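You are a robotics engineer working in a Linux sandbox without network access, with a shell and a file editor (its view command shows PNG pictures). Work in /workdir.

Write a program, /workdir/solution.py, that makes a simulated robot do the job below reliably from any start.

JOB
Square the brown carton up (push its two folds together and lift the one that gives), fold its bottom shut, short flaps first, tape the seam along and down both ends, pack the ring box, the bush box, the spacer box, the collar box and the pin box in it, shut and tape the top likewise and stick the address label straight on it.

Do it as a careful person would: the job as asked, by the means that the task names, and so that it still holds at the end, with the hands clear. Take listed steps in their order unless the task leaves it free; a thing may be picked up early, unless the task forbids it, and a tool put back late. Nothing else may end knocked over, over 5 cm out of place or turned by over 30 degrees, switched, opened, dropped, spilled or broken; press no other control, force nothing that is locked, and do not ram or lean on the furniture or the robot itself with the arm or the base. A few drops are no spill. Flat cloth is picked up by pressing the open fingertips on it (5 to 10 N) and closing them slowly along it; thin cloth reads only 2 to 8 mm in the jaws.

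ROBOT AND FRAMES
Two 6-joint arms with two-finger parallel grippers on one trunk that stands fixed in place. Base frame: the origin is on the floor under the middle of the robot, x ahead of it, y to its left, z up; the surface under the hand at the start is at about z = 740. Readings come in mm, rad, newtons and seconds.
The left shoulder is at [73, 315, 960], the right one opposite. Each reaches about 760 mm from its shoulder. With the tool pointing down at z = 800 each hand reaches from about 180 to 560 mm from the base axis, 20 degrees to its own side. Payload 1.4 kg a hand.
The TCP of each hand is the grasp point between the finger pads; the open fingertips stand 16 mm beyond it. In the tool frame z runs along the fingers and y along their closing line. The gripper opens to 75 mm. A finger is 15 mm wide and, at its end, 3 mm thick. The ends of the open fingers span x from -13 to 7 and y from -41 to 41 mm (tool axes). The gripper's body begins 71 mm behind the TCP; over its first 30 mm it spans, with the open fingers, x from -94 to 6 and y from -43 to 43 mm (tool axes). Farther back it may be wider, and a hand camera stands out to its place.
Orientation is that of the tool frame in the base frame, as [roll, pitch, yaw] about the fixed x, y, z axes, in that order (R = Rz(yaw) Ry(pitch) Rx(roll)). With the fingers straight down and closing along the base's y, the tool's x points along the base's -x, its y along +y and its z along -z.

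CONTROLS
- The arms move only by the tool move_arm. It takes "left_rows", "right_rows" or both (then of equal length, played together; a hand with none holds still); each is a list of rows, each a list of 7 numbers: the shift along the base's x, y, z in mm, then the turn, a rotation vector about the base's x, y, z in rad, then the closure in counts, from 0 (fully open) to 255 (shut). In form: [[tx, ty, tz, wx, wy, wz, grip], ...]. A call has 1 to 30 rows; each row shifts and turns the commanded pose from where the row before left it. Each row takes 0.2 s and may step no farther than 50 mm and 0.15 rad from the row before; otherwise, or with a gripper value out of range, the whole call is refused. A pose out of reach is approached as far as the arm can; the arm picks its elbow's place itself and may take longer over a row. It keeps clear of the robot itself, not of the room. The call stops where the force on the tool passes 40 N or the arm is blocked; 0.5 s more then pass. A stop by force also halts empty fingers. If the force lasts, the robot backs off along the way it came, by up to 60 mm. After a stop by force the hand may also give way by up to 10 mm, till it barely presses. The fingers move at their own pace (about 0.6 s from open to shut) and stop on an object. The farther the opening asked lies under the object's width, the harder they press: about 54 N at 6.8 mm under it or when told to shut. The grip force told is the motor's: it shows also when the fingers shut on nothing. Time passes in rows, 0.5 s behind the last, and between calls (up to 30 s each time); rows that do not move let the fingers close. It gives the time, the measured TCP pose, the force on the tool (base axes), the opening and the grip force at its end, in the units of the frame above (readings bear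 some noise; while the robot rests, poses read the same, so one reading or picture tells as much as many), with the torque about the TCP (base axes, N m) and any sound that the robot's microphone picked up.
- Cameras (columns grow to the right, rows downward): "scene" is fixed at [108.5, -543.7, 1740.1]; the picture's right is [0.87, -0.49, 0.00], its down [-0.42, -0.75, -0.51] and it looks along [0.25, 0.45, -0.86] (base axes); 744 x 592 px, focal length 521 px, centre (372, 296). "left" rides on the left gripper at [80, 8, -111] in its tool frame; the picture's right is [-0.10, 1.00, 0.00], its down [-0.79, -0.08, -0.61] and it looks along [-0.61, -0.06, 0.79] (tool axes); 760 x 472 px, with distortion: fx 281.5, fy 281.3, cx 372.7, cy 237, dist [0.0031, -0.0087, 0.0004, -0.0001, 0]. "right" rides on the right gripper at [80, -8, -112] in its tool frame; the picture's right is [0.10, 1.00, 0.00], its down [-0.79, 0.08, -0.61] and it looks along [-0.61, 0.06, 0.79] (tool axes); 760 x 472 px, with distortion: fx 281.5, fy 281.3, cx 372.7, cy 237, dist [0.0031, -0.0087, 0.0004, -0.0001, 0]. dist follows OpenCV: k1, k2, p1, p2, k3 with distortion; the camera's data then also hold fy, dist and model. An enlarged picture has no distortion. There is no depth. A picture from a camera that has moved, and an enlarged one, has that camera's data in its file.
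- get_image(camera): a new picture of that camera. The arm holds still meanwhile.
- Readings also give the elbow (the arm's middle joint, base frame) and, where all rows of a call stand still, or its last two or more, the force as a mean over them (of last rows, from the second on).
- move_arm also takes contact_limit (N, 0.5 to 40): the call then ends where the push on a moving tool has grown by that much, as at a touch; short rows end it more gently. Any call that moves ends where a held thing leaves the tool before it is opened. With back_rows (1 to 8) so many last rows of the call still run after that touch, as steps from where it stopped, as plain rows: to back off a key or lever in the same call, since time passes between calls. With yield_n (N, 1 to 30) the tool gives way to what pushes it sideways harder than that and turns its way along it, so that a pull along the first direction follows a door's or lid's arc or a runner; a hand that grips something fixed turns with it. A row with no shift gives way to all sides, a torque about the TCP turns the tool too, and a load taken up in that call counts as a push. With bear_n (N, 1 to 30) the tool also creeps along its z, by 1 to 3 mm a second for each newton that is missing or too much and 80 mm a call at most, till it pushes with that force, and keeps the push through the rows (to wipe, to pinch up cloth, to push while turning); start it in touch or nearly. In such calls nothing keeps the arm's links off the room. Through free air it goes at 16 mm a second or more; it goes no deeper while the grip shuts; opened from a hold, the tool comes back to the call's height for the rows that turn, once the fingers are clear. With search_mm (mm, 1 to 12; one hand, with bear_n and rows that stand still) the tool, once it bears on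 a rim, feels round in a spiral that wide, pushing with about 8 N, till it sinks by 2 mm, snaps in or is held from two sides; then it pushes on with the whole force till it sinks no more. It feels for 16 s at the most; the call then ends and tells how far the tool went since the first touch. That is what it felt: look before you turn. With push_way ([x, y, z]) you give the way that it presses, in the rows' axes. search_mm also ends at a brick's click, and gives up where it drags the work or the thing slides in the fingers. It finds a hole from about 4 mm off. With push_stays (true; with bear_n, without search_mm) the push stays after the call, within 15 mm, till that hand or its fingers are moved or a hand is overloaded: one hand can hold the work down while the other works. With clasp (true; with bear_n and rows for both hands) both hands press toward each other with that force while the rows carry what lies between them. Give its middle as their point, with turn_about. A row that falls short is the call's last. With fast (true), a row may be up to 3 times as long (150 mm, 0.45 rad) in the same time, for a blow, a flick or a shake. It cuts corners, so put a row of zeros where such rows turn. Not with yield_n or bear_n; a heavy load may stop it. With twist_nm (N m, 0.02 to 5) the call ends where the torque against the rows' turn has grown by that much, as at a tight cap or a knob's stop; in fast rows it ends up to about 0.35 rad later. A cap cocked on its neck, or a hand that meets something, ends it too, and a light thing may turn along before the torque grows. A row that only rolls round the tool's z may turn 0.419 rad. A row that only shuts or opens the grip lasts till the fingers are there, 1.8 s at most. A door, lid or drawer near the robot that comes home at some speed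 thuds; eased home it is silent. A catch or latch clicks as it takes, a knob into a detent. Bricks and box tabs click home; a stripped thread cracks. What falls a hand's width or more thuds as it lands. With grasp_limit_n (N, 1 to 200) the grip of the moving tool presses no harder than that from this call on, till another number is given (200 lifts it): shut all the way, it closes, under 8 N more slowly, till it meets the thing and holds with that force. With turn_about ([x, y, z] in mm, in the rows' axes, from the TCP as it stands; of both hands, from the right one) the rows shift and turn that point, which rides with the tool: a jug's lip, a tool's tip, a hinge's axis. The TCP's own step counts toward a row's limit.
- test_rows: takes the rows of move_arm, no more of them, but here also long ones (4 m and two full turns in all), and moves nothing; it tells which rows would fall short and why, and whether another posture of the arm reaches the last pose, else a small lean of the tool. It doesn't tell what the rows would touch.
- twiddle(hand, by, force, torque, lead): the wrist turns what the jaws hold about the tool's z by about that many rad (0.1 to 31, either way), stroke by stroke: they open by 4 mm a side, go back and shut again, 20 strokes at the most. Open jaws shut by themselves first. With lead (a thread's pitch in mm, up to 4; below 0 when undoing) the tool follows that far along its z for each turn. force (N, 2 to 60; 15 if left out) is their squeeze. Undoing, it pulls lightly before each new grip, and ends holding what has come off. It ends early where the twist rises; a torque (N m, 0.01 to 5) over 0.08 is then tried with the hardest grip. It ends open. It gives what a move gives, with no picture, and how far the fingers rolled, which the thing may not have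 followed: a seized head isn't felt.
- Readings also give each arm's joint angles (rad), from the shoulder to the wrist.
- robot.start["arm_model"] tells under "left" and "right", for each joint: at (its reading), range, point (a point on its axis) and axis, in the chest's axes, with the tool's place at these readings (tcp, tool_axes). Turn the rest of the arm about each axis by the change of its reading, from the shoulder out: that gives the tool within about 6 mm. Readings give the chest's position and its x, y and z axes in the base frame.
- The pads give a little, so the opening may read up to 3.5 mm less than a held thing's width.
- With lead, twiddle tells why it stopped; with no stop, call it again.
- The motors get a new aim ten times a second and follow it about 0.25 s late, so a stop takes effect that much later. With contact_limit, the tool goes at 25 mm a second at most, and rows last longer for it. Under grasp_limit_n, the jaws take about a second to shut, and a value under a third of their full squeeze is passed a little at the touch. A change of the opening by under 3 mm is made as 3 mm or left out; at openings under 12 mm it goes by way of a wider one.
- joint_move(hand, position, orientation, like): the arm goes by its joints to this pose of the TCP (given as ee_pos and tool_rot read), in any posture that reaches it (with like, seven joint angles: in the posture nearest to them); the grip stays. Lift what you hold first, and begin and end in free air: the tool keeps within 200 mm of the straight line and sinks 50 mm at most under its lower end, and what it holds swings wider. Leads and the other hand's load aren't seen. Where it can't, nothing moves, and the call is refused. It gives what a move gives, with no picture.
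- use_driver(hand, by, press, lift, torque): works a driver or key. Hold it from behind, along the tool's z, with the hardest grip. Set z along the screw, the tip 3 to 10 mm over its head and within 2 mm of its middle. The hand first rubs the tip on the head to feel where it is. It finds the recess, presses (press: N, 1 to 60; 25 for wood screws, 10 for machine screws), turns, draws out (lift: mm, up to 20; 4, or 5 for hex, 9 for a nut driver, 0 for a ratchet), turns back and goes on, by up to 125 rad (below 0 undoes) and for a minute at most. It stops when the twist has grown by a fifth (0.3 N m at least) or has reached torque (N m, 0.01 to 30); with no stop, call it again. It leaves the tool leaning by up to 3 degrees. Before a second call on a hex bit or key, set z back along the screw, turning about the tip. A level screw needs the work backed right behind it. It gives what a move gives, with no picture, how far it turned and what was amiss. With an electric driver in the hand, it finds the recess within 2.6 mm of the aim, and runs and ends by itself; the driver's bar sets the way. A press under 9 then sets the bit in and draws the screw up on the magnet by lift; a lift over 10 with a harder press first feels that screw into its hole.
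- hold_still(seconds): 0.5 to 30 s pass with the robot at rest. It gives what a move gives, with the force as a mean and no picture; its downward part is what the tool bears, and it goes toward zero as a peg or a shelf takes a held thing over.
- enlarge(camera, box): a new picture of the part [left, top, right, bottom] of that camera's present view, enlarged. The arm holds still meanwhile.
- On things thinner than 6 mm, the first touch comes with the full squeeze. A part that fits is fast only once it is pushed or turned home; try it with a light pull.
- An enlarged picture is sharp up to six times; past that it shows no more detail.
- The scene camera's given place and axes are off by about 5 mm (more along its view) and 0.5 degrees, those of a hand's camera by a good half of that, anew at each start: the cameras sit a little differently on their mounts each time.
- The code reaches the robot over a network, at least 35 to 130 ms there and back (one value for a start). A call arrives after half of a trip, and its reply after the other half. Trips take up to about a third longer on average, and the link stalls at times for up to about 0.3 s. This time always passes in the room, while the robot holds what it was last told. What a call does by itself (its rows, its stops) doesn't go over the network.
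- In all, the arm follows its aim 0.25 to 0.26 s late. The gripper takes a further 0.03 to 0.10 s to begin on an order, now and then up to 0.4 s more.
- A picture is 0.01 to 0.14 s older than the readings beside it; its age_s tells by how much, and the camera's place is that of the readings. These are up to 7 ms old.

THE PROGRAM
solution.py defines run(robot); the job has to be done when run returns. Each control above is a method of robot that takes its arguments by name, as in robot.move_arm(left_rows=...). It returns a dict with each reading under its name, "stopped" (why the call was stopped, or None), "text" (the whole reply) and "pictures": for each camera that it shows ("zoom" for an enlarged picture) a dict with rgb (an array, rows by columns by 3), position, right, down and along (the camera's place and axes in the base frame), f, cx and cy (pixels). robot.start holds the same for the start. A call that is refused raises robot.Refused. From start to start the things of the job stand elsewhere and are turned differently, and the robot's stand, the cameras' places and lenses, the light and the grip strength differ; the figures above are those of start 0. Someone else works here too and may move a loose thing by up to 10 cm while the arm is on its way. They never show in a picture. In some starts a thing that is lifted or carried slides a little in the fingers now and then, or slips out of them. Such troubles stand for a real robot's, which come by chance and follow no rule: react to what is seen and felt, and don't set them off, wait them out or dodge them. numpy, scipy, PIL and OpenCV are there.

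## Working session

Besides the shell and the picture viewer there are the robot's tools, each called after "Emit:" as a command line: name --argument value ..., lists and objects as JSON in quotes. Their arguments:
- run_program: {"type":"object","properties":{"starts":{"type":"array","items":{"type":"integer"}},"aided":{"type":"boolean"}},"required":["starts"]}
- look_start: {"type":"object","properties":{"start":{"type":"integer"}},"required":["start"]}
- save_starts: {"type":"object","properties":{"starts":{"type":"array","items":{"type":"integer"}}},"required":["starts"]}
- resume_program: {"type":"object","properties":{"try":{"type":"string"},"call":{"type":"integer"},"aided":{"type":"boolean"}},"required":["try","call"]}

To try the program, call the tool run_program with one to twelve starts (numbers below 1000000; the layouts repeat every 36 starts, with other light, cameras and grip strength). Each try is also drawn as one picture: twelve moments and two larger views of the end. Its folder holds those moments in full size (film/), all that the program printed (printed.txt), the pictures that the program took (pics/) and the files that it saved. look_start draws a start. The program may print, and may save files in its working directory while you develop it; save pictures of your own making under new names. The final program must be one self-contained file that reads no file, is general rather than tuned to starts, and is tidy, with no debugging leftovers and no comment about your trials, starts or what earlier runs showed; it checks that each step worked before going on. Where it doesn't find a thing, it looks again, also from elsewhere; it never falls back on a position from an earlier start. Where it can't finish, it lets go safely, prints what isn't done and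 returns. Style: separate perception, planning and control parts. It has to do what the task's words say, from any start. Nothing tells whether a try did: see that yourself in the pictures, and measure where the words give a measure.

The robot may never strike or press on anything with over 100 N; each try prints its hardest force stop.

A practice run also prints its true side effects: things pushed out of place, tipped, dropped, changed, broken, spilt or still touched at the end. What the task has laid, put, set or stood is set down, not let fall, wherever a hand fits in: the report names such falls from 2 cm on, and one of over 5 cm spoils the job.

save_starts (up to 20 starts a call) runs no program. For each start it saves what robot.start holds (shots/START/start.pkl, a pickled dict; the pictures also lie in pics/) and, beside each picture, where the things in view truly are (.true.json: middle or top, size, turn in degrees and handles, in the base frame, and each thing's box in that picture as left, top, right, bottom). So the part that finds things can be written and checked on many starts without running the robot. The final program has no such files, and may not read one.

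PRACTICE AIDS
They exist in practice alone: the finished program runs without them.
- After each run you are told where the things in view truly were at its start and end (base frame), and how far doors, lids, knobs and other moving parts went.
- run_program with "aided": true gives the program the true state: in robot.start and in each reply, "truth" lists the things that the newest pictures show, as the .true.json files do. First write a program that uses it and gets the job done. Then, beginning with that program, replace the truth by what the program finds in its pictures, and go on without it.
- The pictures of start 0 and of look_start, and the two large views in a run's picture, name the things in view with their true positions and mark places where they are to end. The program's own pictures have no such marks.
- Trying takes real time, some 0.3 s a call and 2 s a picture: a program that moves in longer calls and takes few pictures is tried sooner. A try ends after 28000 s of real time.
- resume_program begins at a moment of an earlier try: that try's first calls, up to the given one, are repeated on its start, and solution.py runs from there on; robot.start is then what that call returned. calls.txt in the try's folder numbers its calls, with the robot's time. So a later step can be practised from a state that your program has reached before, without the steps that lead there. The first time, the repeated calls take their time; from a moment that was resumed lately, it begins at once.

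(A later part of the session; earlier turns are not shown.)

```bash
cd /workdir && cat src/60_skills.py
```

```text
# =============================================================================
# Control: the hands' skills
# =============================================================================

class Skill:
    def __init__(self, mover):
        self.mover, self.rig, self.world = mover, mover.rig, mover.world


class Porter(Skill):
    """Picks up and sets down the boxes and the tape gun."""

    def hover(self, grasp, pose):
        self.rig.jaws(**{grasp.hand: grasp.gap})
        self.mover.travel(**{grasp.hand: (pose @ grasp.hold).backed(HOVER)})

    def pick(self, grasp, pose, solids, weight, middle):
        """Lift the thing at pose, which is made of the solids and has its weight at middle."""
        hand, tool, arm = grasp.hand, pose @ grasp.hold, self.rig[grasp.hand]
        self.mover.travel(**{hand: tool.backed(HOVER)})
        self.mover.move(80, **{hand: tool.backed(26)})
        self.rig.settle(hand)
        self.mover.move(50, **{hand: tool})
        self.rig.settle(hand, within=2.5, tries=1)
        self.rig.jaws(3, **{hand: 0})
        if abs(arm.opening - grasp.width + 1.5) > 5:
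            self.rig.jaws(2, **{hand: grasp.gap})
            self.mover.move(80, **{hand: tool.backed(HOVER)})
            raise Trouble('the grasp missed')
        held = pose @ grasp.held
        arm.carried, arm.load = seen_from(held, solids), (weight, held.local(middle))
        self.mover.move(80, **{hand: [tool.shifted(0, 0, 20), held.shifted(0, 0, 30).backed(30)]})

    def lower(self, hand, tool):
        """Ease what the hand holds onto its support."""
        self.rig.settle(hand)
        self.mover.move(45, **{hand: tool.shifted(0, 0, -1)})
        self.rig[hand].load = None
        self.mover.move(**{hand: tool})

    def release(self, hand, gap):
        self.rig[hand].carried, self.rig[hand].load = [], None
        self.rig.jaws(2, **{hand: gap})

    def put(self, grasp, pose):
        """Set the thing down on the table at pose."""
        hand, tool = grasp.hand, pose @ grasp.held
        self.mover.travel(**{hand: tool.shifted(0, 0, 50)})
        self.mover.move(80, **{hand: tool.shifted(0, 0, 14)})
        self.lower(hand, tool)
        self.release(hand, grasp.width + 12)
        self.mover.move(90, **{hand: tool.backed(HOVER)})

    def pack(self, grasp, way):
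        """Take the box along its way into the carton and leave it there; the hand ends above the carton."""
        hand, line = grasp.hand, [frame @ grasp.held for frame in way]
        self.mover.travel(**{hand: line[0]})
        self.mover.move(**{hand: line[1:3]})
        self.rig.settle(hand)
        self.mover.move(80, **{hand: line[3:5]})
        self.lower(hand, line[5])
        self.release(hand, grasp.width + 7)
        self.mover.move(80, **{hand: line[4:1:-1]})


class Squarer(Skill):
    """Opens the flat carton: the left fingertips stop one fold while the right ones lift the other."""

    STOP, OVERBENT = LENGTH / 2 + 1, 138.0

    def __init__(self, mover):
        super().__init__(mover)
        self.flat, self.gap = flat_frame(self.world.carton), 16.0

    def hover(self):
        self.rig.jaws(left=0, right=0)
        self.mover.travel(**{hand: drag_pose(hand, self.flat, 50) for hand in SIDE})

    def drag(self, path):
        push = {hand: pressing(-5 * UP) for hand in SIDE}
        self.hover()
        self.mover.move(50, **{hand: drag_pose(hand, self.flat, 14) for hand in SIDE})
        self.mover.move(40, push=push, rest=1, **{hand: drag_pose(hand, self.flat, 9) for hand in SIDE})
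        routes = {hand: [drag_pose(hand, frame, 9) for frame in path] for hand in SIDE}
        self.mover.move(80, push={hand: pressing(2.2 * unit(route[-1].p - route[-3].p) - 5 * UP) for hand, route in routes.items()}, **routes)
        self.flat, self.world.carton = path[-1], raised(path[-1], FLAT)
        self.mover.move(60, **{hand: drag_pose(hand, self.flat, 50) for hand in SIDE})

    def straddle(self, angle, y=0.0, z=-1.0):
        return straddle_pose(self.flat, angle, self.gap, y, z)

    def squeeze(self, angles, force, lift, speed=40, rest=0, stop=STOP, y=0.0):
        """Push the folds together while the right one goes through the angles."""
        push = {'left': pressing(self.flat.R @ vec(0, -force, -2.5 - max(lift, 0))), 'right': pressing(self.flat.R @ vec(0, force, lift))}
        self.mover.move(speed, push=push, rest=rest, left=stop_pose(self.flat, stop), right=[self.straddle(angle, y) for angle in angles])

    def take_hold(self, angle):
        """Get the fingers to both folds of the carton, whose end walls are raised by angle."""
        self.gap, off = (16.0, -7) if angle < 30 else (30.0, -3)
        self.rig.jaws(left=0, right=self.gap)
        self.mover.travel(left=stop_pose(self.flat, 146, 30), right=self.straddle(angle, off, 5).backed(30))
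        self.mover.move(50, left=stop_pose(self.flat, 146, 4), right=self.straddle(angle, off, 6))
        self.rig.settle(*SIDE)
        self.squeeze([angle], 0, -2, 30, 1, 144, off)
        if angle < 30:
            self.squeeze([angle], 0, -2, 35, 0, 106, 12)
            felt = self.flat.local(self.rig['left'].pose.at(0, 3, 16))[1]
            self.flat = self.flat.shifted(self.flat.R[:, 1] * (felt - self.STOP))
        else:
            self.squeeze([angle], 0, -2, 35)

    def crack(self, angle):
        """Push the folds together and lift the one that gives."""
        self.squeeze([angle], 8, -2, 30, 2)
        self.squeeze([max(angle, 9)], 12, 1)
        for force in (17, 23):
            self.squeeze([max(angle, 10)], force, force / 12, rest=2)
        self.squeeze([max(angle, 12)], 7, 0.6, rest=1)
        self.squeeze(np.linspace(max(angle, 20), 40, 3), 5.5, 0, 60)

    def overbend(self, angle, seconds):
        """Fold the carton past square and hold it there, so that it springs back to square."""
        self.gap = 26.0
        self.rig['right'].grip = closure(self.gap)
        if angle < 85:
            self.squeeze(np.linspace(angle + 5, 90, 7), 5, -1, 70)
        self.squeeze(np.linspace(95, 108, 3), 4.5, -3, 50)
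        angles = np.linspace(110, self.OVERBENT, 8)
        self.mover.move(40, push={'right': pressing(self.flat.R @ vec(0, 2, -7))}, right=[self.straddle(angle) for angle in angles],
                        left=[stop_pose(self.flat, 98 + 78 * math.tan(rad(angle - 90)), 3) for angle in angles])
        self.rig.call('hold_still', seconds=max(0.5, seconds))
        self.mover.move(60, left=stop_pose(self.flat, 210, 30), right=[self.straddle(angle, -2, 2) for angle in np.linspace(130, 100, 5)])
        self.mover.move(60, right=[self.straddle(90, -10, 20), self.straddle(85, -40, 45)])

    def open(self, angle, seconds):
        self.take_hold(angle)
        if angle < 30:
            self.crack(angle)
        self.world.carton = raised(self.flat, 90)
        self.overbend(max(angle, 40), seconds)


class Folder(Skill):
    """Bends the upper flaps with shut fingertips."""

    def __init__(self, mover):
        super().__init__(mover)
        self.rim, self.angles = self.world.carton.rim, self.world.carton.upper

    def flap_push(self, hand, kind, force, first):
        """A push square to a flap that grows to force as the flap turns from its first angle."""
        way, hinge = {short_pose: (vec(0, 1, 0), vec(0, LENGTH / 2, 0)), spread_pose: (vec(0, -1, 0), vec(0, LENGTH / 2, 0)),
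                      long_pose: (vec(1, 0, 0), vec(WIDTH / 2, 0, 0))}[kind]
        way, hinge = SIDE[hand] * way, SIDE[hand] * hinge
        turns, shares = ((0, 18, 90), (0, 0.5, 1)) if kind is long_pose else ((0, 60), (0, 1))

        def push(pose):
            tip = self.rim.local(pose.at(TIP)) - hinge
            angle = wrap(deg(math.atan2(-tip @ way, tip[2])) - 50) + 50
            return wrench(pose, -force * np.interp(angle - first, turns, shares) * self.rim.R @ (cos(angle) * way + sin(angle) * UP), TIP)

        return push

    def turn(self, kind, force, spans, rest=0, first=0.0, **options):
        """Take the hands' flaps of one kind through their spans of angles."""
        self.mover.move(70, push={hand: self.flap_push(hand, kind, force, first) for hand in spans}, rest=rest,
                        **{hand: [kind(hand, self.rim, angle, **options.get(hand, {})) for angle in np.linspace(*span, 10)]
                           for hand, span in spans.items()})

    def bent(self, **angles):
        self.world.carton = self.world.carton.bent(**angles)

    def reach_shorts(self, hands):
        self.rig.jaws(**dict.fromkeys(hands, 0))
        self.mover.travel(**{hand: short_entry(hand, self.rim, self.angles[hand]) for hand in hands})
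        self.mover.move(60, **{hand: short_pose(hand, self.rim, self.angles[hand], 7) for hand in hands})
        self.rig.settle(*hands)

    def crease_shorts(self, hands):
        """Fold short flaps far into the empty carton, so that they stay down."""
        self.reach_shorts(hands)
        self.turn(short_pose, 5, {hand: (self.angles[hand], 175) for hand in hands})
        self.bent(**dict.fromkeys(hands, 100))
        self.mover.move(80, **{hand: short_exit(hand, self.rim) for hand in hands})

    def shut_long(self, hand):
        """Press the hand's long flap shut and keep it so."""
        start = min(40, self.angles[LONG_FLAP[hand]])
        self.mover.travel(**{hand: long_pose(hand, self.rim, start, 20)})
        self.rig.settle(hand)
        self.turn(long_pose, 8, {hand: (start, 95)}, rest=2, first=start - 2)
        self.bent(**{LONG_FLAP[hand]: 90})

    def crease_longs(self):
        """Press the long flaps shut in turn, so that they stay half shut. One hand backs the carton while the other pushes."""
        self.rig.jaws(left=0, right=0)
        for hand, other in OTHER.items():
            flap = LONG_FLAP[hand]
            if self.angles[flap] < HALF_SHUT:
                self.mover.travel(**{hand: long_pose(hand, self.rim, self.angles[flap], 20), other: backing_pose(other, self.rim, 26)})
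                self.rig.settle(other)
                self.mover.move(40, **{other: backing_pose(other, self.rim, 3)})
                self.shut_long(hand)
                self.bent(**{flap: 48})
                self.mover.move(80, **{hand: long_exit(hand, self.rim), other: backing_pose(other, self.rim, 26)})

    def spread(self, hands):
        """Bend short flaps outward, out of the way of the packing."""
        starts = {hand: -self.angles[hand] for hand in hands}
        self.rig.jaws(**dict.fromkeys(hands, 0))
        self.mover.travel(**{hand: spread_pose(hand, self.rim, angle, 35, 115) for hand, angle in starts.items()})
        self.mover.move(60, **{hand: spread_pose(hand, self.rim, angle, 30, 72) for hand, angle in starts.items()})
        self.rig.settle(*hands)
        self.turn(spread_pose, 3.5, {hand: (angle, 130) for hand, angle in starts.items()})
        self.bent(**dict.fromkeys(hands, -66))
        self.mover.move(80, **{hand: [spread_pose(hand, self.rim, angle) for angle in np.linspace(130, 50, 6)]
                               + [spread_pose(hand, self.rim, 45, 10, 100)] for hand in hands})

    def shut_over_goods(self):
        """Fold the right short flap to stay, and hold the left one down until a long flap lies over it."""
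        spans = {hand: (self.angles[hand], 97) for hand in SIDE}
        self.reach_shorts(SIDE)
        self.turn(short_pose, 3, spans, first=min(self.angles[hand] for hand in SIDE) - 5, left={'aside': 32})
        self.turn(short_pose, 5, {'right': (97, 175)})
        self.bent(left=97, right=100)
        self.mover.move(80, right=short_exit('right', self.rim))
        self.shut_long('right')
        held = self.rig['left'].aim
        self.mover.move(80, left=[held.shifted(self.rim.R @ vec(0, y, z)) for y, z in ((15, 14), (110, 45))])
        self.shut_long('left')
        self.bent(near=48, far=48)
        self.mover.move(80, **{hand: long_exit(hand, self.rim) for hand in SIDE})


Prop = namedtuple('Prop', 'pose down back')     # the left hand's pose, its press from above and its share of the roller's push


class Taper(Skill):
    """Runs the tape gun up the right end, along the seam and down the left end, while the left hand holds the carton."""

    def __init__(self, mover, prop_force):
        super().__init__(mover)
        self.seam, self.grasp, self.prop_force = self.world.carton.seam, TAPE_GRASP, prop_force
        self.prop, self.rips = None, 0

    @property
    def roller(self):
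        return self.seam.local((self.rig['right'].pose @ self.grasp.inverse()).at(ROLLER))

    def hand(self, u, z, lean):
        return gun_over(self.seam, u, z, lean) @ self.grasp

    def roll(self, *places, push=(0, 0), speed=35, rest=0):
        """Move the roller through places (u, z, lean), pushing along u and z."""
        routes = {'right': [self.hand(*place) for place in places]}
        pushes = {'right': pressing(self.seam.R @ vec(push[0], 0, push[1]), self.grasp.local(ROLLER))}
        if self.prop:
            routes['left'], pushes['left'] = self.prop.pose, pressing(self.seam.R @ vec(-self.prop.back * push[0], 0, -self.prop.down))
        self.mover.move(speed, push=pushes, rest=rest, **routes)
        self.rips += self.rig.heard.count('rip')

    def anchor(self, axis, expected):
        """Shift the seam's frame to where the roller feels the carton."""
        self.seam = self.seam.shifted(self.seam.R[:, axis] * (self.roller[axis] - expected))

    def press_on(self, place, way, force=ROLLER_PUSH):
        """Press the roller on by degrees, so that it finds the carton gently."""
        for share in (0.35, 0.65, 1.0):
            self.roll(place, push=share * force * vec(*way), rest=1)
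            if way[0] and share < 1:
                self.anchor(0, place[0])

    def let_go(self, *line):
        self.prop = None
        self.mover.move(70, left=line)

    def first_end(self):
        carton = self.world.carton
        clasp, _ = best_clasp('left', carton, [carton.pose], self.world.solids('carton'))
        away, close, on = (carton.pose @ off_wall('left', clasp, distance) for distance in (28, 7, 0))
        self.rig.jaws(left=CLASP_GAP)
        self.mover.travel(right=self.hand(*ROLLER_WAY[0]), left=away)
        self.mover.move(70, right=self.hand(-155, -FIRST_TAB, START_LEAN), left=close)
        self.rig.settle(*SIDE)
        self.prop = Prop(on, 0, 0.9)
        for force in ROLLER_PUSH * vec(1.1, 1.4, 1.7):
            self.press_on((-WALL, -FIRST_TAB, START_LEAN), (1, 0), force)
            self.roll((-WALL, -8, START_LEAN), push=(force, 0))
            self.anchor(0, -WALL)
            self.roll((-WALL - 3, -8, START_LEAN))
            if self.rips:
                return self.let_go(away)
            self.roll((-WALL - 12, -12, START_LEAN), (-WALL - 12, -FIRST_TAB, START_LEAN), speed=60)
        self.let_go(away)
        raise Trouble('the tape does not take')

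    def hold_flaps(self):
        self.rig.jaws(left=72)
        self.mover.travel(left=roof_pose(self.seam, 10, 95))
        self.mover.move(80, left=roof_pose(self.seam, 0, 68))
        self.rig.settle('left')
        for z, force, gap in ((27, 5, 72), (6, 9, 60), (1, 12, 36)):
            self.rig['left'].grip = closure(gap)
            self.mover.move(50, push={'left': pressing(-force * UP)}, rest=1, left=roof_pose(self.seam, 0, z))
        self.prop = Prop(self.rig['left'].aim, 12, 0)
        self.world.carton = self.world.carton.bent(**SHUT_FLAPS)

    def along_seam(self):
        self.roll((-WALL, 18, START_LEAN), (-98, 20, START_LEAN), speed=50)
        self.press_on((-100, 12, -12), (0, -1))
        self.roll((-40, 12, -10), push=(0.5, -ROLLER_PUSH))
        self.let_go(roof_pose(self.seam, 6, 12), roof_pose(self.seam, 40, 45))
        self.rig['left'].grip = closure(10)
        self.mover.stand_aside('left')
        self.roll((0, 12, 0), (60, 12, 15), (113, 12, 30), push=(0.5, -ROLLER_PUSH), speed=45)
        self.anchor(2, 12)

    def second_end(self):
        self.roll((115, 18, 30), (142, 17, 50), (146, -14, END_LEAN), speed=45)
        self.rig.settle('right')
        pose, _ = best_prop(self.seam, self.prop_force)
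        self.mover.travel(left=pose.shifted(0, 0, 25))
        allowed = (force for force in self.prop_force * vec(1, 0.75, 0.5)
                   if self.rig.allows(left=[strained('left', pose.shifted(0, 0, -12), -force * UP, TIP)] * 4,
                                      right=second_end_postures(self.seam)))
        self.prop = Prop(pose, next(allowed, 3), 0.3)
        self.roll((138, -14, END_LEAN), rest=1)
        self.press_on((WALL, -14, END_LEAN), (-1, 0))
        self.roll((WALL, -TAB, END_LEAN), push=(-ROLLER_PUSH, 0))
        self.roll((WALL + 6, -TAB, END_LEAN))
        self.let_go(pose.shifted(0, 0, 30))
        self.mover.stand_aside('left')
        self.roll(*ROLLER_WAY[-2:], speed=80)

    def tape(self):
        """The world keeps the long flaps as half shut until the tape has been seen to hold them."""
        loose = self.world.carton
        try:
            self.first_end()
            self.hold_flaps()
            self.along_seam()
            self.second_end()
        finally:
            self.world.carton = loose


class Labeller(Skill):
    """Takes the label with the left hand and presses it on with the right one."""

    def __init__(self, mover):
        super().__init__(mover)
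        self.pinch = best_pinch(self.world.label, self.world.solids('feeder'))
        self.target = label_frame(self.world.carton)

    def left(self, x, z, pitch=28):
        return pinch_pose(self.target, x, z, self.pinch._replace(pitch=pitch))

    def peel(self):
        line = peeling_line(self.world.label, self.pinch)
        self.rig.jaws(left=26, right=0)
        self.mover.travel(left=line[0])
        self.rig.settle('left')
        self.mover.move(40, left=line[1])
        self.rig.settle('left')
        self.rig.jaws(3, left=0)
        self.mover.move(50, left=line[2:])
        level = pinch_pose(ORIGIN, PINCH_AT, 0, self.pinch._replace(pitch=0))
        self.rig['left'].carried = seen_from(level, [block(ORIGIN, (-57, -38, -25), (50, 38, 5))])

    def bring(self):
        self.mover.travel(left=self.left(PINCH_AT, 85, 20), right=dab_pose(self.target, 120, 70))
        self.rig.settle('left')

    def dab(self, x, force=6):
        self.mover.move(50, right=dab_pose(self.target, x, 14))
        self.rig.settle('right')
        self.mover.move(30, push={'right': pressing(-force * UP)}, rest=2, right=dab_pose(self.target, x, 0))

    def lift_dab(self, x, z=14):
        self.mover.move(40, right=dab_pose(self.target, x, z))

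    def stick(self):
        self.mover.move(40, left=self.left(PINCH_AT, 45, 20))
        self.rig.settle('left', within=1.0)
        self.mover.move(30, left=[self.left(PINCH_AT, 15, 20), self.left(PINCH_AT, 8)])
        self.rig.settle('left')
        self.lift_dab(55, 40)
        self.dab(42, 5)
        self.lift_dab(42)
        self.dab(5)
        self.rig['left'].carried = []
        self.rig.jaws(2, left=9)
        self.mover.move(30, left=[self.left(-57, 10), self.left(-72, 12), self.left(-100, 20)])
        self.mover.move(left=self.left(-130, 75))
        self.lift_dab(5)
        self.lift_dab(-38, 25)
        self.dab(-38)
        self.lift_dab(-38, 50)
```

Emit:
resume_program --try "083_start1" --call 622 --aided true

```text
start 1: the program ran to its end; ended at 1242 s after 56 calls; force stops 0; side effects: none; picture: runs/085_start1/film.png
truly, at the start (base frame, mm): brown carton middle [441.0, 65.0, 742.0], turned -90.0 degrees; ring box middle [463.0, 315.0, 760.0], turned 2.0 degrees; brown carton inside top [397.0, 65.0, 828.0], turned -90.0 degrees; bush box middle [372.0, 427.0, 757.0], turned 162.0 degrees; spacer box middle [546.0, 300.0, 755.0], turned 70.0 degrees; collar box middle [467.0, 410.0, 756.0], turned 5.0 degrees; pin box middle [531.0, -488.0, 754.0], turned 36.0 degrees; address label middle [664.0, 286.0, 815.0], turned -88.0 degrees; brown carton back bottom flap middle [347.0, -105.0, 752.0], turned to 0.0 degrees (shut 90.0, open 0.0); brown carton front bottom flap middle [347.0, 65.0, 742.0], turned to 0.0 degrees (shut 90.0, open 0.0); brown carton right bottom flap middle [350.0, -140.0, 745.0], turned to -0.0 degrees (shut 90.0, open 0.0); brown carton left bottom flap middle [352.0, 100.0, 749.0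], turned to 0.0 degrees (shut 90.0, open 0.0); brown carton back wall middle [440.0, -105.0, 752.0], turned to 178.0 degrees (shut 90.0, open 0.0); brown carton left wall middle [441.0, 100.0, 749.0], turned to 2.0 degrees (shut 90.0, open 0.0); brown carton back top flap middle [534.0, -106.0, 752.0], turned to 0.0 degrees (shut 90.0, open 0.0); brown carton front top flap middle [535.0, 64.0, 742.0], turned to 0.0 degrees (shut 90.0, open 0.0)
truly, at the end (base frame, mm): brown carton middle [542.0, -37.0, 792.0], turned -57.0 degrees; bush box middle [428.0, -20.0, 804.0], turned 32.0 degrees; pin box middle [466.0, -83.0, 795.0], turned 34.0 degrees; address label middle [664.0, 286.0, 815.0], turned -88.0 degrees; brown carton left wall middle [402.0, 18.0, 792.0], turned to 90.5 degrees (shut 90.0, open 0.0); brown carton left top flap middle [425.0, -18.0, 842.0], turned to 86.3 degrees (shut 90.0, open 0.0); brown carton right top flap middle [513.0, -149.0, 839.0], turned to 90.6 degrees (shut 90.0, open 0.0); brown carton right wall middle [536.0, -186.0, 792.0], turned to 90.5 degrees (shut 90.0, open 0.0); brown carton back top flap middle [407.0, -124.0, 884.0], turned to 17.1 degrees (shut 90.0, open 0.0); brown carton front top flap middle [517.0, -54.0, 874.0], turned to 45.1 degrees (shut 90.0, open 0.0); brown carton back wall middle [396.0, -131.0, 792.0], turned to 89.5 degrees (shut 90.0, open 0.0); red tape gun middle [444.0, -515.0, 769.0], turned -90.0 degrees; twine spool middle [660.0, -520.0, 785.0], turned -90.0 degrees; label feeder middle [690.0, 286.0, 777.0], turned -88.0 degrees; oiled paper roll middle [890.0, -400.0, 865.0], turned -90.0 degrees
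truly, parts that move: brown carton back bottom flap turns from 90 (shut) to 0 (open) degrees: 0 at the start, 0 to 0 on the way, 0 at the end; brown carton front bottom flap turns from 90 (shut) to 0 (open) degrees: 0 at the start, 0 to 0 on the way, 0 at the end; brown carton right bottom flap turns from 90 (shut) to 0 (open) degrees: -0 at the start, -0 to 89.7 on the way, 89.7 at the end; brown carton left bottom flap turns from 90 (shut) to 0 (open) degrees: 0 at the start, 0 to 0 on the way, 0 at the end; brown carton back wall turns from 90 (shut) to 0 (open) degrees: 178 at the start, 89.5 to 178 on the way, 89.5 at the end; brown carton left wall turns from 90 (shut) to 0 (open) degrees: 2 at the start, 2 to 90.5 on the way, 90.5 at the end; brown carton back top flap turns from 90 (shut) to 0 (open) degrees: 0 at the start, 0 to 17.1 on the way, 17.1 at the end; brown carton front top flap turns from 90 (shut) to 0 (open) degrees: 0 at the start, 0 to 45.2 on the way, 45.1 at the end
Traceback (most recent call last):
  File "solution.py", line 3172, in run
    extra(job)
    ~~~~~^^^^^
  File "solution.py", line 3221, in extra
    raise RuntimeError('end')
RuntimeError: end
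```

```bash
cd /workdir && cat runs/085_start1/trace.txt | cut -c1-170 | head -80; ls runs/085_start1/pics | tail -4
```

```text
 622     0s > pick right lean 0 gap 50 [ 410.4 -424.6  769. ]/-90  4.0 [ 425.9 -524.5  769. ]
 629  1156s    gap 21.8
 633  1167s STRIP -52 7 35
 634  1169s    roll (-155, -72, -15.0)  [-155.1   -0.2  -72.5]
 637  1174s    roll (-134.7, -72, -15.0) [2.4 0. ] [-136.1    0.2  -76.5]
 638  1175s    roll (-134.7, -72, -15.0) [4.5 0. ] [-134.4   -0.5  -76.4]
 639  1176s    roll (-134.7, -72, -15.0) [7. 0.] [-134.1   -0.3  -76.4]
 640  1178s    roll (-134.7, -52, -15.0) (7, 0) [-132.9    2.1  -61.7]
 641  1179s    roll (-134.7, -32, -15.0) (7, 0) [-132.     2.1  -41.5]
 642  1181s    roll (-134.7, -10, -15.0) (7, 0) [-129.2    1.6  -18.4]
 643  1182s    roll (-137.7, -10, -15.0)  [-133.7    2.7  -16.1]
 644  1185s    roll (-230, 20, -15.0)  [-231.6   -0.7   15.9]
 644  1185s STRIP 0 11 35
 645  1187s    roll (-155, -72, -15.0)  [-157.9   -0.5  -75.7]
 648  1192s   ! heard: rip
 648  1192s    roll (-134.7, -72, -15.0) [3.8 0. ] [-134.8    1.4  -76.7]
 649  1193s    roll (-134.7, -72, -15.0) [7.2 0. ] [-135.     1.3  -77. ]
 650  1194s    roll (-134.7, -72, -15.0) [11.  0.] [-131.4    0.2  -75.6]
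 651  1196s    roll (-134.7, -52, -15.0) (11, 0) [-126.4    3.1  -61.8]
 652  1197s    roll (-134.7, -32, -15.0) (11, 0) [-125.2    5.1  -43.2]
 653  1199s    roll (-134.7, -10, -15.0) (11, 0) [-124.5    5.6  -23.2]
 654  1200s    roll (-137.7, -10, -15.0)  [-135.6    4.6  -17.2]
 655  1203s   ! heard: snap
 655  1203s    roll (-230, 20, -15.0)  [-232.5   -0.7   17. ]
 655  1203s STRIP 52 7 15
 656  1206s    roll (-155, -72, -15.0)  [-157.2    0.5  -74.5]
 659  1210s    roll (-134.7, -72, -15.0) [2.4 0. ] [-136.3    0.4  -74.6]
 660  1211s    roll (-134.7, -72, -15.0) [4.5 0. ] [-134.1    0.3  -74.8]
 661  1212s    roll (-134.7, -72, -15.0) [7. 0.] [-134.9    0.   -75.1]
 662  1215s    roll (-134.7, -52, -15.0) (7, 0) [-134.     1.2  -59.9]
 663  1217s    roll (-134.7, -32, -15.0) (7, 0) [-133.1    1.1  -39.4]
 664  1219s    roll (-134.7, -10, -15.0) (7, 0) [-131.1    2.6  -16.6]
 665  1221s    roll (-137.7, -10, -15.0)  [-134.2    3.6  -13.3]
 666  1223s    roll (-230, 20, -15.0)  [-232.6   -0.6   16.8]
 667  1224s > put right lean 0 gap 50 [ 410. -420.  769.]/-90
 678  1242s PRINT Traceback (most recent call last):
  File "solution.py", line 3172, in run
    extra(job)
    ~~~~~^^^^^
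  File "solution.py", line 3221, in extra
    raise RuntimeError('end')
RuntimeError: end

692_right.json
692_right.png
749_right.json
749_right.png
```

View /workdir/runs/085_start1/pics/749_right.png

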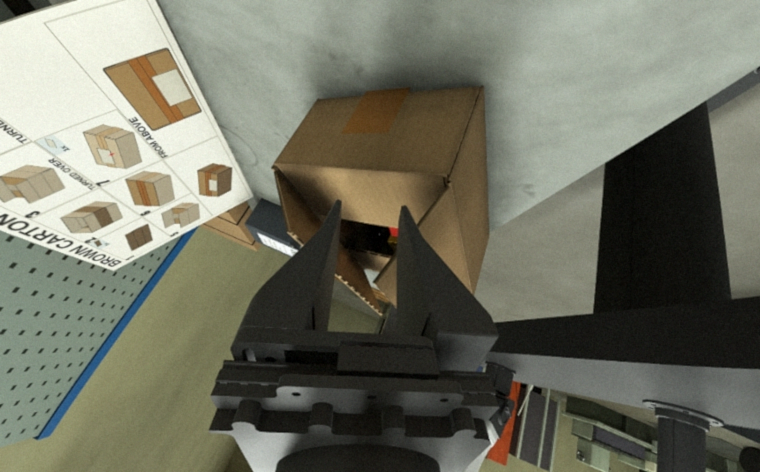

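```bash
cd /workdir && sed -n 1,283p src/32_carton_plan.py
```

```text
# =============================================================================
# Planning: how the hands work the carton
# =============================================================================

# ----------------------------------------------------------------------------- squaring it up

def drag_pose(hand, flat, height):
    """A fingertip over the flat carton."""
    return flat @ placed((0, 70 if hand == 'left' else -200, height), rot_y(-12) @ DOWN, TIP)


def drag_path(flat, goal, solids):
    """Frames through which the flat carton slides to its goal with most room from the solids."""
    def path_by(detour):
        via = flat.toward(goal, 0.5)
        via = Pose(via.p + (*detour[:2], 0), flat.toward(goal, detour[2]).R)
        return [a.toward(b, share) for a, b in ((flat, via), (via, goal)) for share in (0.25, 0.5, 0.75, 1)]

    def room(detour):
        return clearance(points_of([flat_solids(frame)[0] for frame in path_by(detour)], 20.0), solids)

    detours = product((0, -25, 25), (0, -25, -50), (0.5, 0.1, 0.9))
    return path_by(best_of([(math.hypot(x, y) / 20 + abs(share - 0.5), (x, y, share)) for x, y, share in detours], room, 20)[0])


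def stop_pose(flat, y, z=-1.0):
    """The left fingertips on the table, as a stop for the left fold."""
    return flat @ placed((0, y, z), rot_x(-48) @ DOWN, (0, 3, 16))


def straddle_pose(flat, angle, gap, y=0.0, z=-1.0):
    """The right fingers astride the right fold, when the end walls are raised by angle."""
    lean = np.interp(angle, (8, 25, 80, 135), (25, 40, 38, 22))
    fold = vec(0, -LENGTH / 2 - WIDTH * cos(angle), 2 * CARD + WIDTH * sin(angle))
    return flat @ placed(fold + (0, y + gap * cos(lean), z), rot_x(lean) @ DOWN, (0, gap / 2, 16))


def squaring_sweep(flat):
    return sweep(flat_solids(flat) + raised(flat, 135).solids(),
                 left=[stop_pose(flat, 106), stop_pose(flat, 160), stop_pose(flat, 210, 10)],
                 right=[straddle_pose(flat, angle, 20) for angle in (2, 30, 90, 135)])


# ----------------------------------------------------------------------------- moving it

CLASP_GAP, SQUEEZE = 64.0, 11.0


def clasp_pose(hand, spot, pitch, slant):
    """Both fingertips on an end wall, as near to spot as they fit, in the carton's frame.

    The fingers slant toward the way that pitch names; with a slant above 0 their flat side faces the wall."""
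    side, along = SIDE[hand], vec(cos(pitch), 0, -sin(pitch))
    fingers = cos(slant) * vec(0, -side, 0) + sin(slant) * along
    bounds = vec(WIDTH - 18, 0, DEPTH - 16) / 2 - np.abs(along[::-1]) * (CLASP_GAP + 2) / 2
    point = np.clip(spot, -bounds, bounds) + vec(0, side * (LENGTH / 2 + 3), 0)
    return placed(point, axes(fingers, -along), (5 if slant > 0 else -8, 0, 16))


def clasp_spot(path):
    """Where to press on the end walls: for a turn, well above the middle as it will stand, so that its weight helps."""
    up = path[-1].R[2]
    return up * (15 if path[0].R[2] @ up > 0.7 else 42)


def off_wall(hand, clasp, distance):
    return clasp.shifted(0, SIDE[hand] * distance, 0)


def clasp_line(hand, clasp, path):
    away = off_wall(hand, clasp, 28)
    return [path[0] @ away, path[-1] @ away] + [frame @ clasp for frame in path]


def best_clasp(hand, carton, path, solids):
    """The clasp that has most room all along the carton's path, and that room."""
    own, on_tool, spot = carton.at(ORIGIN).solids(), hand_points(CLASP_GAP), clasp_spot(path)
    options = []
    for pitch, slant in product(range(-180, 180, 10), (-25, -15, 20, 30, 40, 48, 58, 68)):
        clasp = clasp_pose(hand, spot, pitch, slant)
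        line = clasp_line(hand, clasp, path)
        if margin(hand, line[:2]) > -5:
            options.append((abs(slant - 25) / 10 + norm((clasp.at(TIP) - spot)[::2]) / 2 - min(margin(hand, line), 20), clasp))

    def room(clasp):
        postures = [solve_arm(hand, pose) for pose in clasp_line(hand, clasp, path)]
        sent = [strained(hand, frame @ clasp, -SIDE[hand] * SQUEEZE * frame.R[:, 1], TIP) for frame in (path[0], path[-1])]
        return min([clearance(clasp.at(PALM), own), 10 + 3 * np.min([sent - LIMITS[:, 0], LIMITS[:, 1] - sent])]
                   + [min(3 * spare, room_at(hand, q, on_tool, solids)) for q, spare in postures])

    return best_of(options, lambda clasp: 2 * room(clasp), 40) if options else (None, -math.inf)


def slide_path(carton, place):
    return [carton.pose.toward(carton.moved(place).pose, share) for share in np.linspace(0, 1, 5)]


def tumble_path(carton, place):
    """A quarter turn forward about the carton's length, high enough to clear the table should it lag behind the hands."""
    path = [carton.moved(carton.place + (place - carton.place) * angle / 90, angle).pose for angle in np.linspace(0, 90, 10)]
    heights = np.maximum.accumulate([frame.p[2] for frame in path]) + 16
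    return path[:1] + [frame.shifted(0, 0, z - frame.p[2]) for frame, z in zip(path, heights)] + [path[-1].shifted(0, 0, 16), path[-1]]


def carry_sweep(carton, path, solids):
    out = sweep([solid for frame in path[::2] + path[-1:] for solid in carton.at(frame).solids()])
    for hand in SIDE:
        clasp, _ = best_clasp(hand, carton, path, solids)
        if clasp is None:
            return out._replace(spare=-200)
        out |= sweep(on_tool=hand_points(CLASP_GAP), **{hand: clasp_line(hand, clasp, path)})
    return out


# ----------------------------------------------------------------------------- its flaps

def short_pose(hand, rim, angle, out=0.0, aside=0.0):
    """The shut fingertips on the outside of the short flap at the hand's own end."""
    side, lean = SIDE[hand], np.interp(angle, (-75, 0, 110, 170), (68, 55, 42, 10))
    radius, off = np.interp(angle, (-90, 0, 90, 120, 160), (70, 62, 54, 54, 62)), 4.5 + out
    point = (aside * ramp(angle, 0, 60), side * (LENGTH / 2 - radius * sin(angle) + off * cos(angle)), radius * cos(angle) + off * sin(angle))
    turn = rot_z(side * np.interp(angle, (-75, 0), (18, 0))) @ rot_y(-np.interp(angle, (-75, 0, 100), (0, 18, 0)))
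    R = turn @ axes((0, -side * sin(lean), -cos(lean)), (0, side, 0))
    return rim @ placed(point, R, (np.interp(angle, (0, 90, 150), (-6, 3, 6)), 0, 16))


def short_entry(hand, rim, angle):
    """From where the hand comes up to that flap."""
    return short_pose(hand, rim, angle, 12).shifted(rim.R @ vec(0, SIDE[hand] * np.interp(angle, (-60, 0, 60), (32, 16, 25)), 0))


def short_exit(hand, rim):
    """The way by which it lets that flap spring back and comes off."""
    way = [short_pose(hand, rim, angle) for angle in np.linspace(175, 75, 7)]
    return way + [way[-1].shifted(rim.R @ vec(0, 80 * SIDE[hand], 50))]


def spread_pose(hand, rim, angle, inside=0.0, radius=None):
    """The shut fingertips on the inside of that flap, which leans outward by angle."""
    side, lean, off = SIDE[hand], np.interp(angle, (0, 130), (22, 38)), 3 + inside
    radius = radius or np.interp(angle, (0, 40), (72, 64))
    point = (0, side * (LENGTH / 2 + radius * sin(angle) - off * cos(angle)), radius * cos(angle) + off * sin(angle))
    return rim @ placed(point, axes((0, -side * sin(lean), -cos(lean)), (0, side, 0)), (3, 0, 16))


def backing_pose(hand, rim, out):
    """The shut fingertips at the hinge of the hand's long flap, to back the carton."""
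    side = SIDE[hand]
    turn, z = (rot_y(4), -7) if hand == 'left' else (rot_z(-35) @ rot_y(-35), CARD + 8)
    return rim @ placed((side * (WIDTH / 2 + out), 0, z), axes(turn @ vec(0, -side * sin(50), -cos(50)), (0, side, 0)), (3, 0, 16))


LONG_FLAP = {'left': 'far', 'right': 'near'}
HALF_SHUT = 37.0        # from this angle on, a long flap can be pressed shut from above


def long_pose(hand, rim, angle, out=0.0):
    """The shut fingertips on the outside of the hand's long flap."""
    side, radius = SIDE[hand], np.interp(angle, (20, 70), (70, 62))
    off = out + (np.interp(angle, (0, 40), (13, 2)) if hand == 'left' else 3)
    lean = np.interp(angle, (0, 40), (12, 0)) if hand == 'left' else np.interp(angle, (0, 90), (25, 0))
    point = (side * (WIDTH / 2 - radius * sin(angle) + off * cos(angle)), side * 16, CARD + radius * cos(angle) + off * sin(angle))
    return rim @ placed(point, axes(rot_y(-lean) @ vec(0, -side * sin(50), -cos(50)), (0, side, 0)), (3, 0, 16))


def long_exit(hand, rim):
    return [long_pose(hand, rim, angle) for angle in np.linspace(90, 30, 5)] + [long_pose(hand, rim, 30, 20)]


def folding_sweep(carton, first=0.0):
    rim = carton.rim
    return sweep(**{hand: [backing_pose(hand, rim, 24)] for hand in SIDE}) | sweep(carton.solids(), **{hand: [short_entry(hand, rim, first), long_pose(hand, rim, 0, 24)]
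                                     + [short_pose(hand, rim, angle) for angle in (0, 60, 120, 175)]
                                     + [long_pose(hand, rim, angle) for angle in (40, 95)] for hand in SIDE})


def spreading_sweep(carton):
    rim = carton.rim
    return sweep(carton.bent(left=-130, right=-130).solids(),
                 **{hand: [spread_pose(hand, rim, 0, 35, 115)] + [spread_pose(hand, rim, angle) for angle in (0, 70, 130)]
                    for hand in SIDE})


# ----------------------------------------------------------------------------- tape and label

TAPE_GRASP = Pose(vec(45, 0, 0), rot_z(180) @ DOWN)       # the right hand in the gun's frame, to tape ...
CARRY_GRASP = Pose(vec(10, 0, 0), DOWN)                   # ... and to lay the gun somewhere else
FIRST_TAB, TAB = 72.0, 56.0                               # how far down the end walls the roller runs ...
WALL = LENGTH / 2 + 2.7 + ROLLER_RADIUS                   # ... and its u there
START_LEAN, END_LEAN, ROOF_AT = -15.0, 62.0, 25.0
ROLLER_PUSH, EMPTY_PROP, FULL_PROP = 6.5, 13.0, 8.0       # newtons; the empty carton has to be held down harder
ROLLER_WAY = ((-200, -25, -20), (-WALL, -FIRST_TAB, START_LEAN), (-WALL, 18, START_LEAN), (0, 12, 0), (113, 12, 30),
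              (142, 17, 50), (146, -14, END_LEAN), (WALL, -TAB, END_LEAN), (190, -10, 58), (200, 60, 45))


def gun_over(seam, u, z, lean):
    """The gun with its roller at (u, z) in the seam's frame and its handle leaning toward +u."""
    x, y = vec(-sin(lean), 0, -cos(lean)), vec(-cos(lean), 0, sin(lean))
    return seam @ placed((u, 0, z), np.column_stack([x, y, np.cross(x, y)]), ROLLER)


def roof_pose(seam, u, z):
    """The open left hand astride the seam."""
    return seam @ placed((ROOF_AT + u, 0, z), axes((-sin(48), 0, -cos(48)), (1, 0, 0)), (3, 0, 16))


def taping_body(seam, u, z, lean):
    return Body('right', solve_arm('right', gun_over(seam, u, z, lean) @ TAPE_GRASP)[0], 20, gun_solids(TAPE_GRASP.inverse()))


def second_end_postures(seam):
    """The postures that the right arm is sent to while the gun runs down the left end."""
    return [strained('right', gun_over(seam, *place) @ TAPE_GRASP, -push * seam.R[:, 0], TAPE_GRASP.local(ROLLER))
            for place, push in zip((ROLLER_WAY[6], ROLLER_WAY[6], ROLLER_WAY[7], ROLLER_WAY[7]), (0, ROLLER_PUSH, ROLLER_PUSH, 0))]


def best_prop(seam, force):
    """Where the left fingertips can hold the carton down while the gun runs down the left end, and the room there.

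    The robot keeps the arms apart as they are sent, so the strained postures count too."""
    on_tool = hand_points(10)
    solids = [solid for place in ROLLER_WAY[6:8] for solid in body_solids(taping_body(seam, *place))]
    sent = [solid for q in second_end_postures(seam) for solid in arm_solids('right', q, 20)]
    options = [(lean / 6 + abs(w) * force / 60, placed(seam.at(u, w, 0), rot_z(yaw) @ rot_y(-lean) @ DOWN @ rot_z(spin), TIP))
               for u, w, (yaw, spin), lean in product((20, 70), (-60, -30, 0), ((-95, -45), (-85, 45), (-60, 45), (-20, -45)), (35, 45))]

    def room(pose):
        least = min(2.5 * margin('left', [pose, pose.shifted(0, 0, 25)]), clearance(arm_points('left', solve_arm('left', pose)[0], on_tool), solids))
        return min(least, clearance(arm_points('left', strained('left', pose, -force * UP, TIP), on_tool), sent) - 10) if least > 0 else least

    return best_of(options, room, 28)


def taping_sweep(carton, prop):
    seam = carton.seam
    out = (sweep(carton.solids(), hand_points(72), left=[roof_pose(seam, 0, z) for z in (0, 90)])
           | sweep(on_tool=body_points(taping_body(seam, *ROLLER_WAY[0])), right=[gun_over(seam, *place) @ TAPE_GRASP for place in ROLLER_WAY]))
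    return out._replace(spare=min(out.spare, best_prop(seam, prop)[1])) if out.spare > 0 else out


def label_frame(carton):
    """Where the label goes: on the near flap, beside the tape."""
    return carton.seam @ Pose(vec(0, 42, 0), rot_z(180))


Pinch = namedtuple('Pinch', 'pitch skew')
PINCH_AT = -44.0
PEEL_WAY = ((-62, 8), (-90, 30), (-108, 70), (-108, 110))


def pinch_pose(label, x, z, pinch):
    """The left fingertips, one above the other, at the label's free end."""
    return label @ placed((x, 0, z), rot_y(pinch.pitch) @ rot_z(pinch.skew) @ axes((1, 0, 0), (0, 1, 0)), TIP)


def peeling_line(label, pinch):
    around = pinch_pose(label, PINCH_AT, -1, pinch)
    return [pinch_pose(label, PINCH_AT - 38, 2, pinch), around] + [pinch_pose(label, x, z, pinch) for x, z in PEEL_WAY]


def best_pinch(label, solids):
    """How the left hand can best take the label from its feeder."""
    on_tool = hand_points(26)
    options = [(skew / 10 + (pitch - 20) / 3, Pinch(pitch, skew)) for skew, pitch in product((0, 15, 28, 38, 45), (20, 26, 32, 38))]

    def room(pinch):
        postures = [solve_arm('left', pose) for pose in peeling_line(label, pinch)]
        return min(min(2.5 * spare, room_at('left', q, on_tool, solids)) for q, spare in postures)

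    return best_of(options, room, 22)[0]


def dab_pose(label, x, z):
    """The right fingertips over the label."""
    return label @ placed((x, 0, z), rot_z(-22) @ axes((-sin(35), 0, -cos(35)), (1, 0, 0)), TIP)


def labelling_sweep(carton):
    label = label_frame(carton)
    return sweep(left=[pinch_pose(label, x, z, Pinch(28, 20)) for x, z in ((PINCH_AT, 70), (PINCH_AT, 8), (-100, 25))],
                 right=[dab_pose(label, x, z) for x, z in ((70, 50), (42, 0), (-38, 0))])
```

```bash
cd /workdir && grep -n "ROLLER\b\|ROLLER_RADIUS\|GUN_\|def gun_" src/2*.py src/1*.py | head -30; sed -n '/^def gun_faces/,/^def find_gun/p' src/24_things.py; sed -n '/^def gun_solids/,/^$/p' src/*.py; for r in 079 077; do grep -n "roll\|heard\|> " runs/${r}_start1/trace.txt | cut -c1-110 | head -24; done; ls view | head -50
```

```text
src/24_things.py:36:def gun_faces(gun):
src/24_things.py:38:    return gun_solids(gun)[:3] + [drum(gun, GUN_ROLL, 36, 27)]
src/24_things.py:64:    top = TABLE + GUN_HEIGHT + 26
src/24_things.py:66:               (top - 10, 'red', 0.4, patch((-54, -4), (54, 4)) - GUN_ROLL)]
src/24_things.py:69:        return flat_pose(*place, TABLE + GUN_HEIGHT) @ Pose(-GUN_ROLL, np.eye(3))
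src/15_shapes.py:240:GUN_ROLL, ROLLER, ROLLER_RADIUS = vec(131, 26, 0), vec(235, -33, 0), 12.0
src/15_shapes.py:241:GUN_HEIGHT, GUN_WEIGHT, GUN_MIDDLE = 29.0, 4.0, vec(100, 15, 0)
src/15_shapes.py:244:def gun_solids(gun):
src/15_shapes.py:246:    return [block(gun, (-60, -10, -18), (65, 10, 18)), drum(gun, GUN_ROLL, 54, 27),
src/15_shapes.py:247:            drum(gun, ROLLER, ROLLER_RADIUS, 28), block(gun, (65, -32, -29), (230, 0, -25)),
def gun_faces(gun):
    """The parts of the gun that show clear edges."""
    return gun_solids(gun)[:3] + [drum(gun, GUN_ROLL, 36, 27)]


def box_on_table(place, size):
    return Block(flat_pose(*place, TABLE + size[2] / 2), vec(*size) / 2)


def box_ends(half):
    """Points on the coloured ends of a box's top."""
    x, y, z = half
    end = patch((0.58 * x, 3 - y), (x - 3, y - 3), 3)
    return np.vstack([end, -end]) + z * UP


def find_box(views, name, region=BENCH, hiders=()):
    """The box as a block whose x is its longer level side."""
    colour, size = BOXES[name]
    x, y, top = size[0] / 2, size[1] / 2, TABLE + size[2]
    pattern = [(top, colour, 0.8, box_ends((x, y, 0))), (top, colour, -0.5, frame_around(x, y)),
               (top, 'white', 0.35, patch((-0.4 * x, 6 - y), (0.4 * x, y - 6), 3))]
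    place = found(views, pattern, lambda place: [box_on_table(place, size)], np.arange(0, 180, 7.5), region, hiders, 0.5)
    return None if place is None else box_on_table(place, size)


def find_gun(views, region=BENCH):
def gun_solids(gun):
    """The tape gun; its frame lies amid the handle, x toward the head, y toward the roll."""
    return [block(gun, (-60, -10, -18), (65, 10, 18)), drum(gun, GUN_ROLL, 54, 27),
            drum(gun, ROLLER, ROLLER_RADIUS, 28), block(gun, (65, -32, -29), (230, 0, -25)),
            block(gun, (180, -30, -25), (226, -5, 25))]

3: 299   532s > pick right lean 0 gap 50 [ 410.4 -422.5  769. ]/-90  4.0 [ 426.  -522.4  769. ]
5: 306   546s > first_end
6: 313   562s    roll (-134.7, -72.0, -15.0) [2.5 0. ] [-135.3    0.2  -78.2]
7: 314   563s    roll (-134.7, -72.0, -15.0) [4.6 0. ] [-135.     0.3  -78.5]
8: 315   564s    roll (-134.7, -72.0, -15.0) [7.2 0. ] [-134.3    0.   -78.7]
9: 316   567s   ! heard: rip
10: 316   567s    roll (-134.7, -8, -15.0) (np.float64(7.15), 0) [-132.3   -0.1  -18.5]
11: 317   569s   ! heard: rip
12: 317   569s    roll (-137.7, -8, -15.0)  [-137.3    0.7  -14.6]
13: 318   570s > hold_flaps
14: 326   584s > along_seam
15: 327   586s    roll (-98, 20, -15.0)  [-98.5  -1.   16.5]
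16: 328   587s   ! heard: rip
17: 328   587s    roll (-100, 12, -12) [ 0.  -2.3] [-99.9  -0.1   7.9]
18: 329   588s    roll (-100, 12, -12) [ 0.  -4.2] [-98.8  -0.2   7.5]
19: 330   590s    roll (-100, 12, -12) [ 0.  -6.5] [-99.8  -0.4   7.8]
20: 331   592s   ! heard: rip
21: 331   592s    roll (-40, 12, -10) (0.5, -6.5) [-44.1  -1.3   8.3]
22: 334   606s   ! heard: rip, rip, rip, rip
23: 335   607s    roll (113, 12, 30) (0.5, -6.5) [116.9  -0.    7.8]
24: 335   607s > second_end
25: 336   612s    roll (146, -14, 62.0)  [145.3  -0.3 -18.6]
27: 341   627s    roll (138, -14, 62.0)  [138.7  -1.6 -17.6]
28: 342   628s    roll (134.7, -14, 62.0) [-2.3  0. ] [130.3   1.6 -17.9]
2: 294   518s > pick right lean 0 gap 50 [ 407.3 -422.9  769. ]/-88  4.0 [ 426.1 -522.2  769. ]
4: 309   546s    roll (-134.7, -75, -15.0) (2.4499999999999997, 0) [-134.7   -0.7  -79.7]
5: 310   548s    roll (-134.7, -75, -15.0) (4.55, 0) [-135.6   -1.4  -79.3]
6: 311   549s    roll (-134.7, -75, -15.0) (7, 0) [-136.1   -0.5  -79.9]
7: 312   552s   ! heard: rip
8: 312   552s    roll (-134.7, -10, -15.0) (7, 0) [-134.2   -1.4  -20.8]
a.png
found0.pkl
found1.pkl
found10.pkl
found11.pkl
found12.pkl
found13.pkl
found14.pkl
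found16.pkl
found17.pkl
found18.pkl
found19.pkl
found2.pkl
found21.pkl
found22.pkl
found23.pkl
found3.pkl
found4.pkl
found5.pkl
found6.pkl
found7.pkl
found8.pkl
found9.pkl
lay0.png
lay1.png
layout0.pkl
layout1.pkl
layout13.pkl
layout16.pkl
layout23.pkl
layout4.pkl
layout8.pkl
layout9.pkl
m.png
m1.png
m2.png
relief0.pkl
relief1.pkl
relief10.pkl
relief11.pkl
relief12.pkl
relief13.pkl
relief14.pkl
relief16.pkl
relief17.pkl
relief18.pkl
relief19.pkl
relief2.pkl
relief21.pkl
relief22.pkl
```

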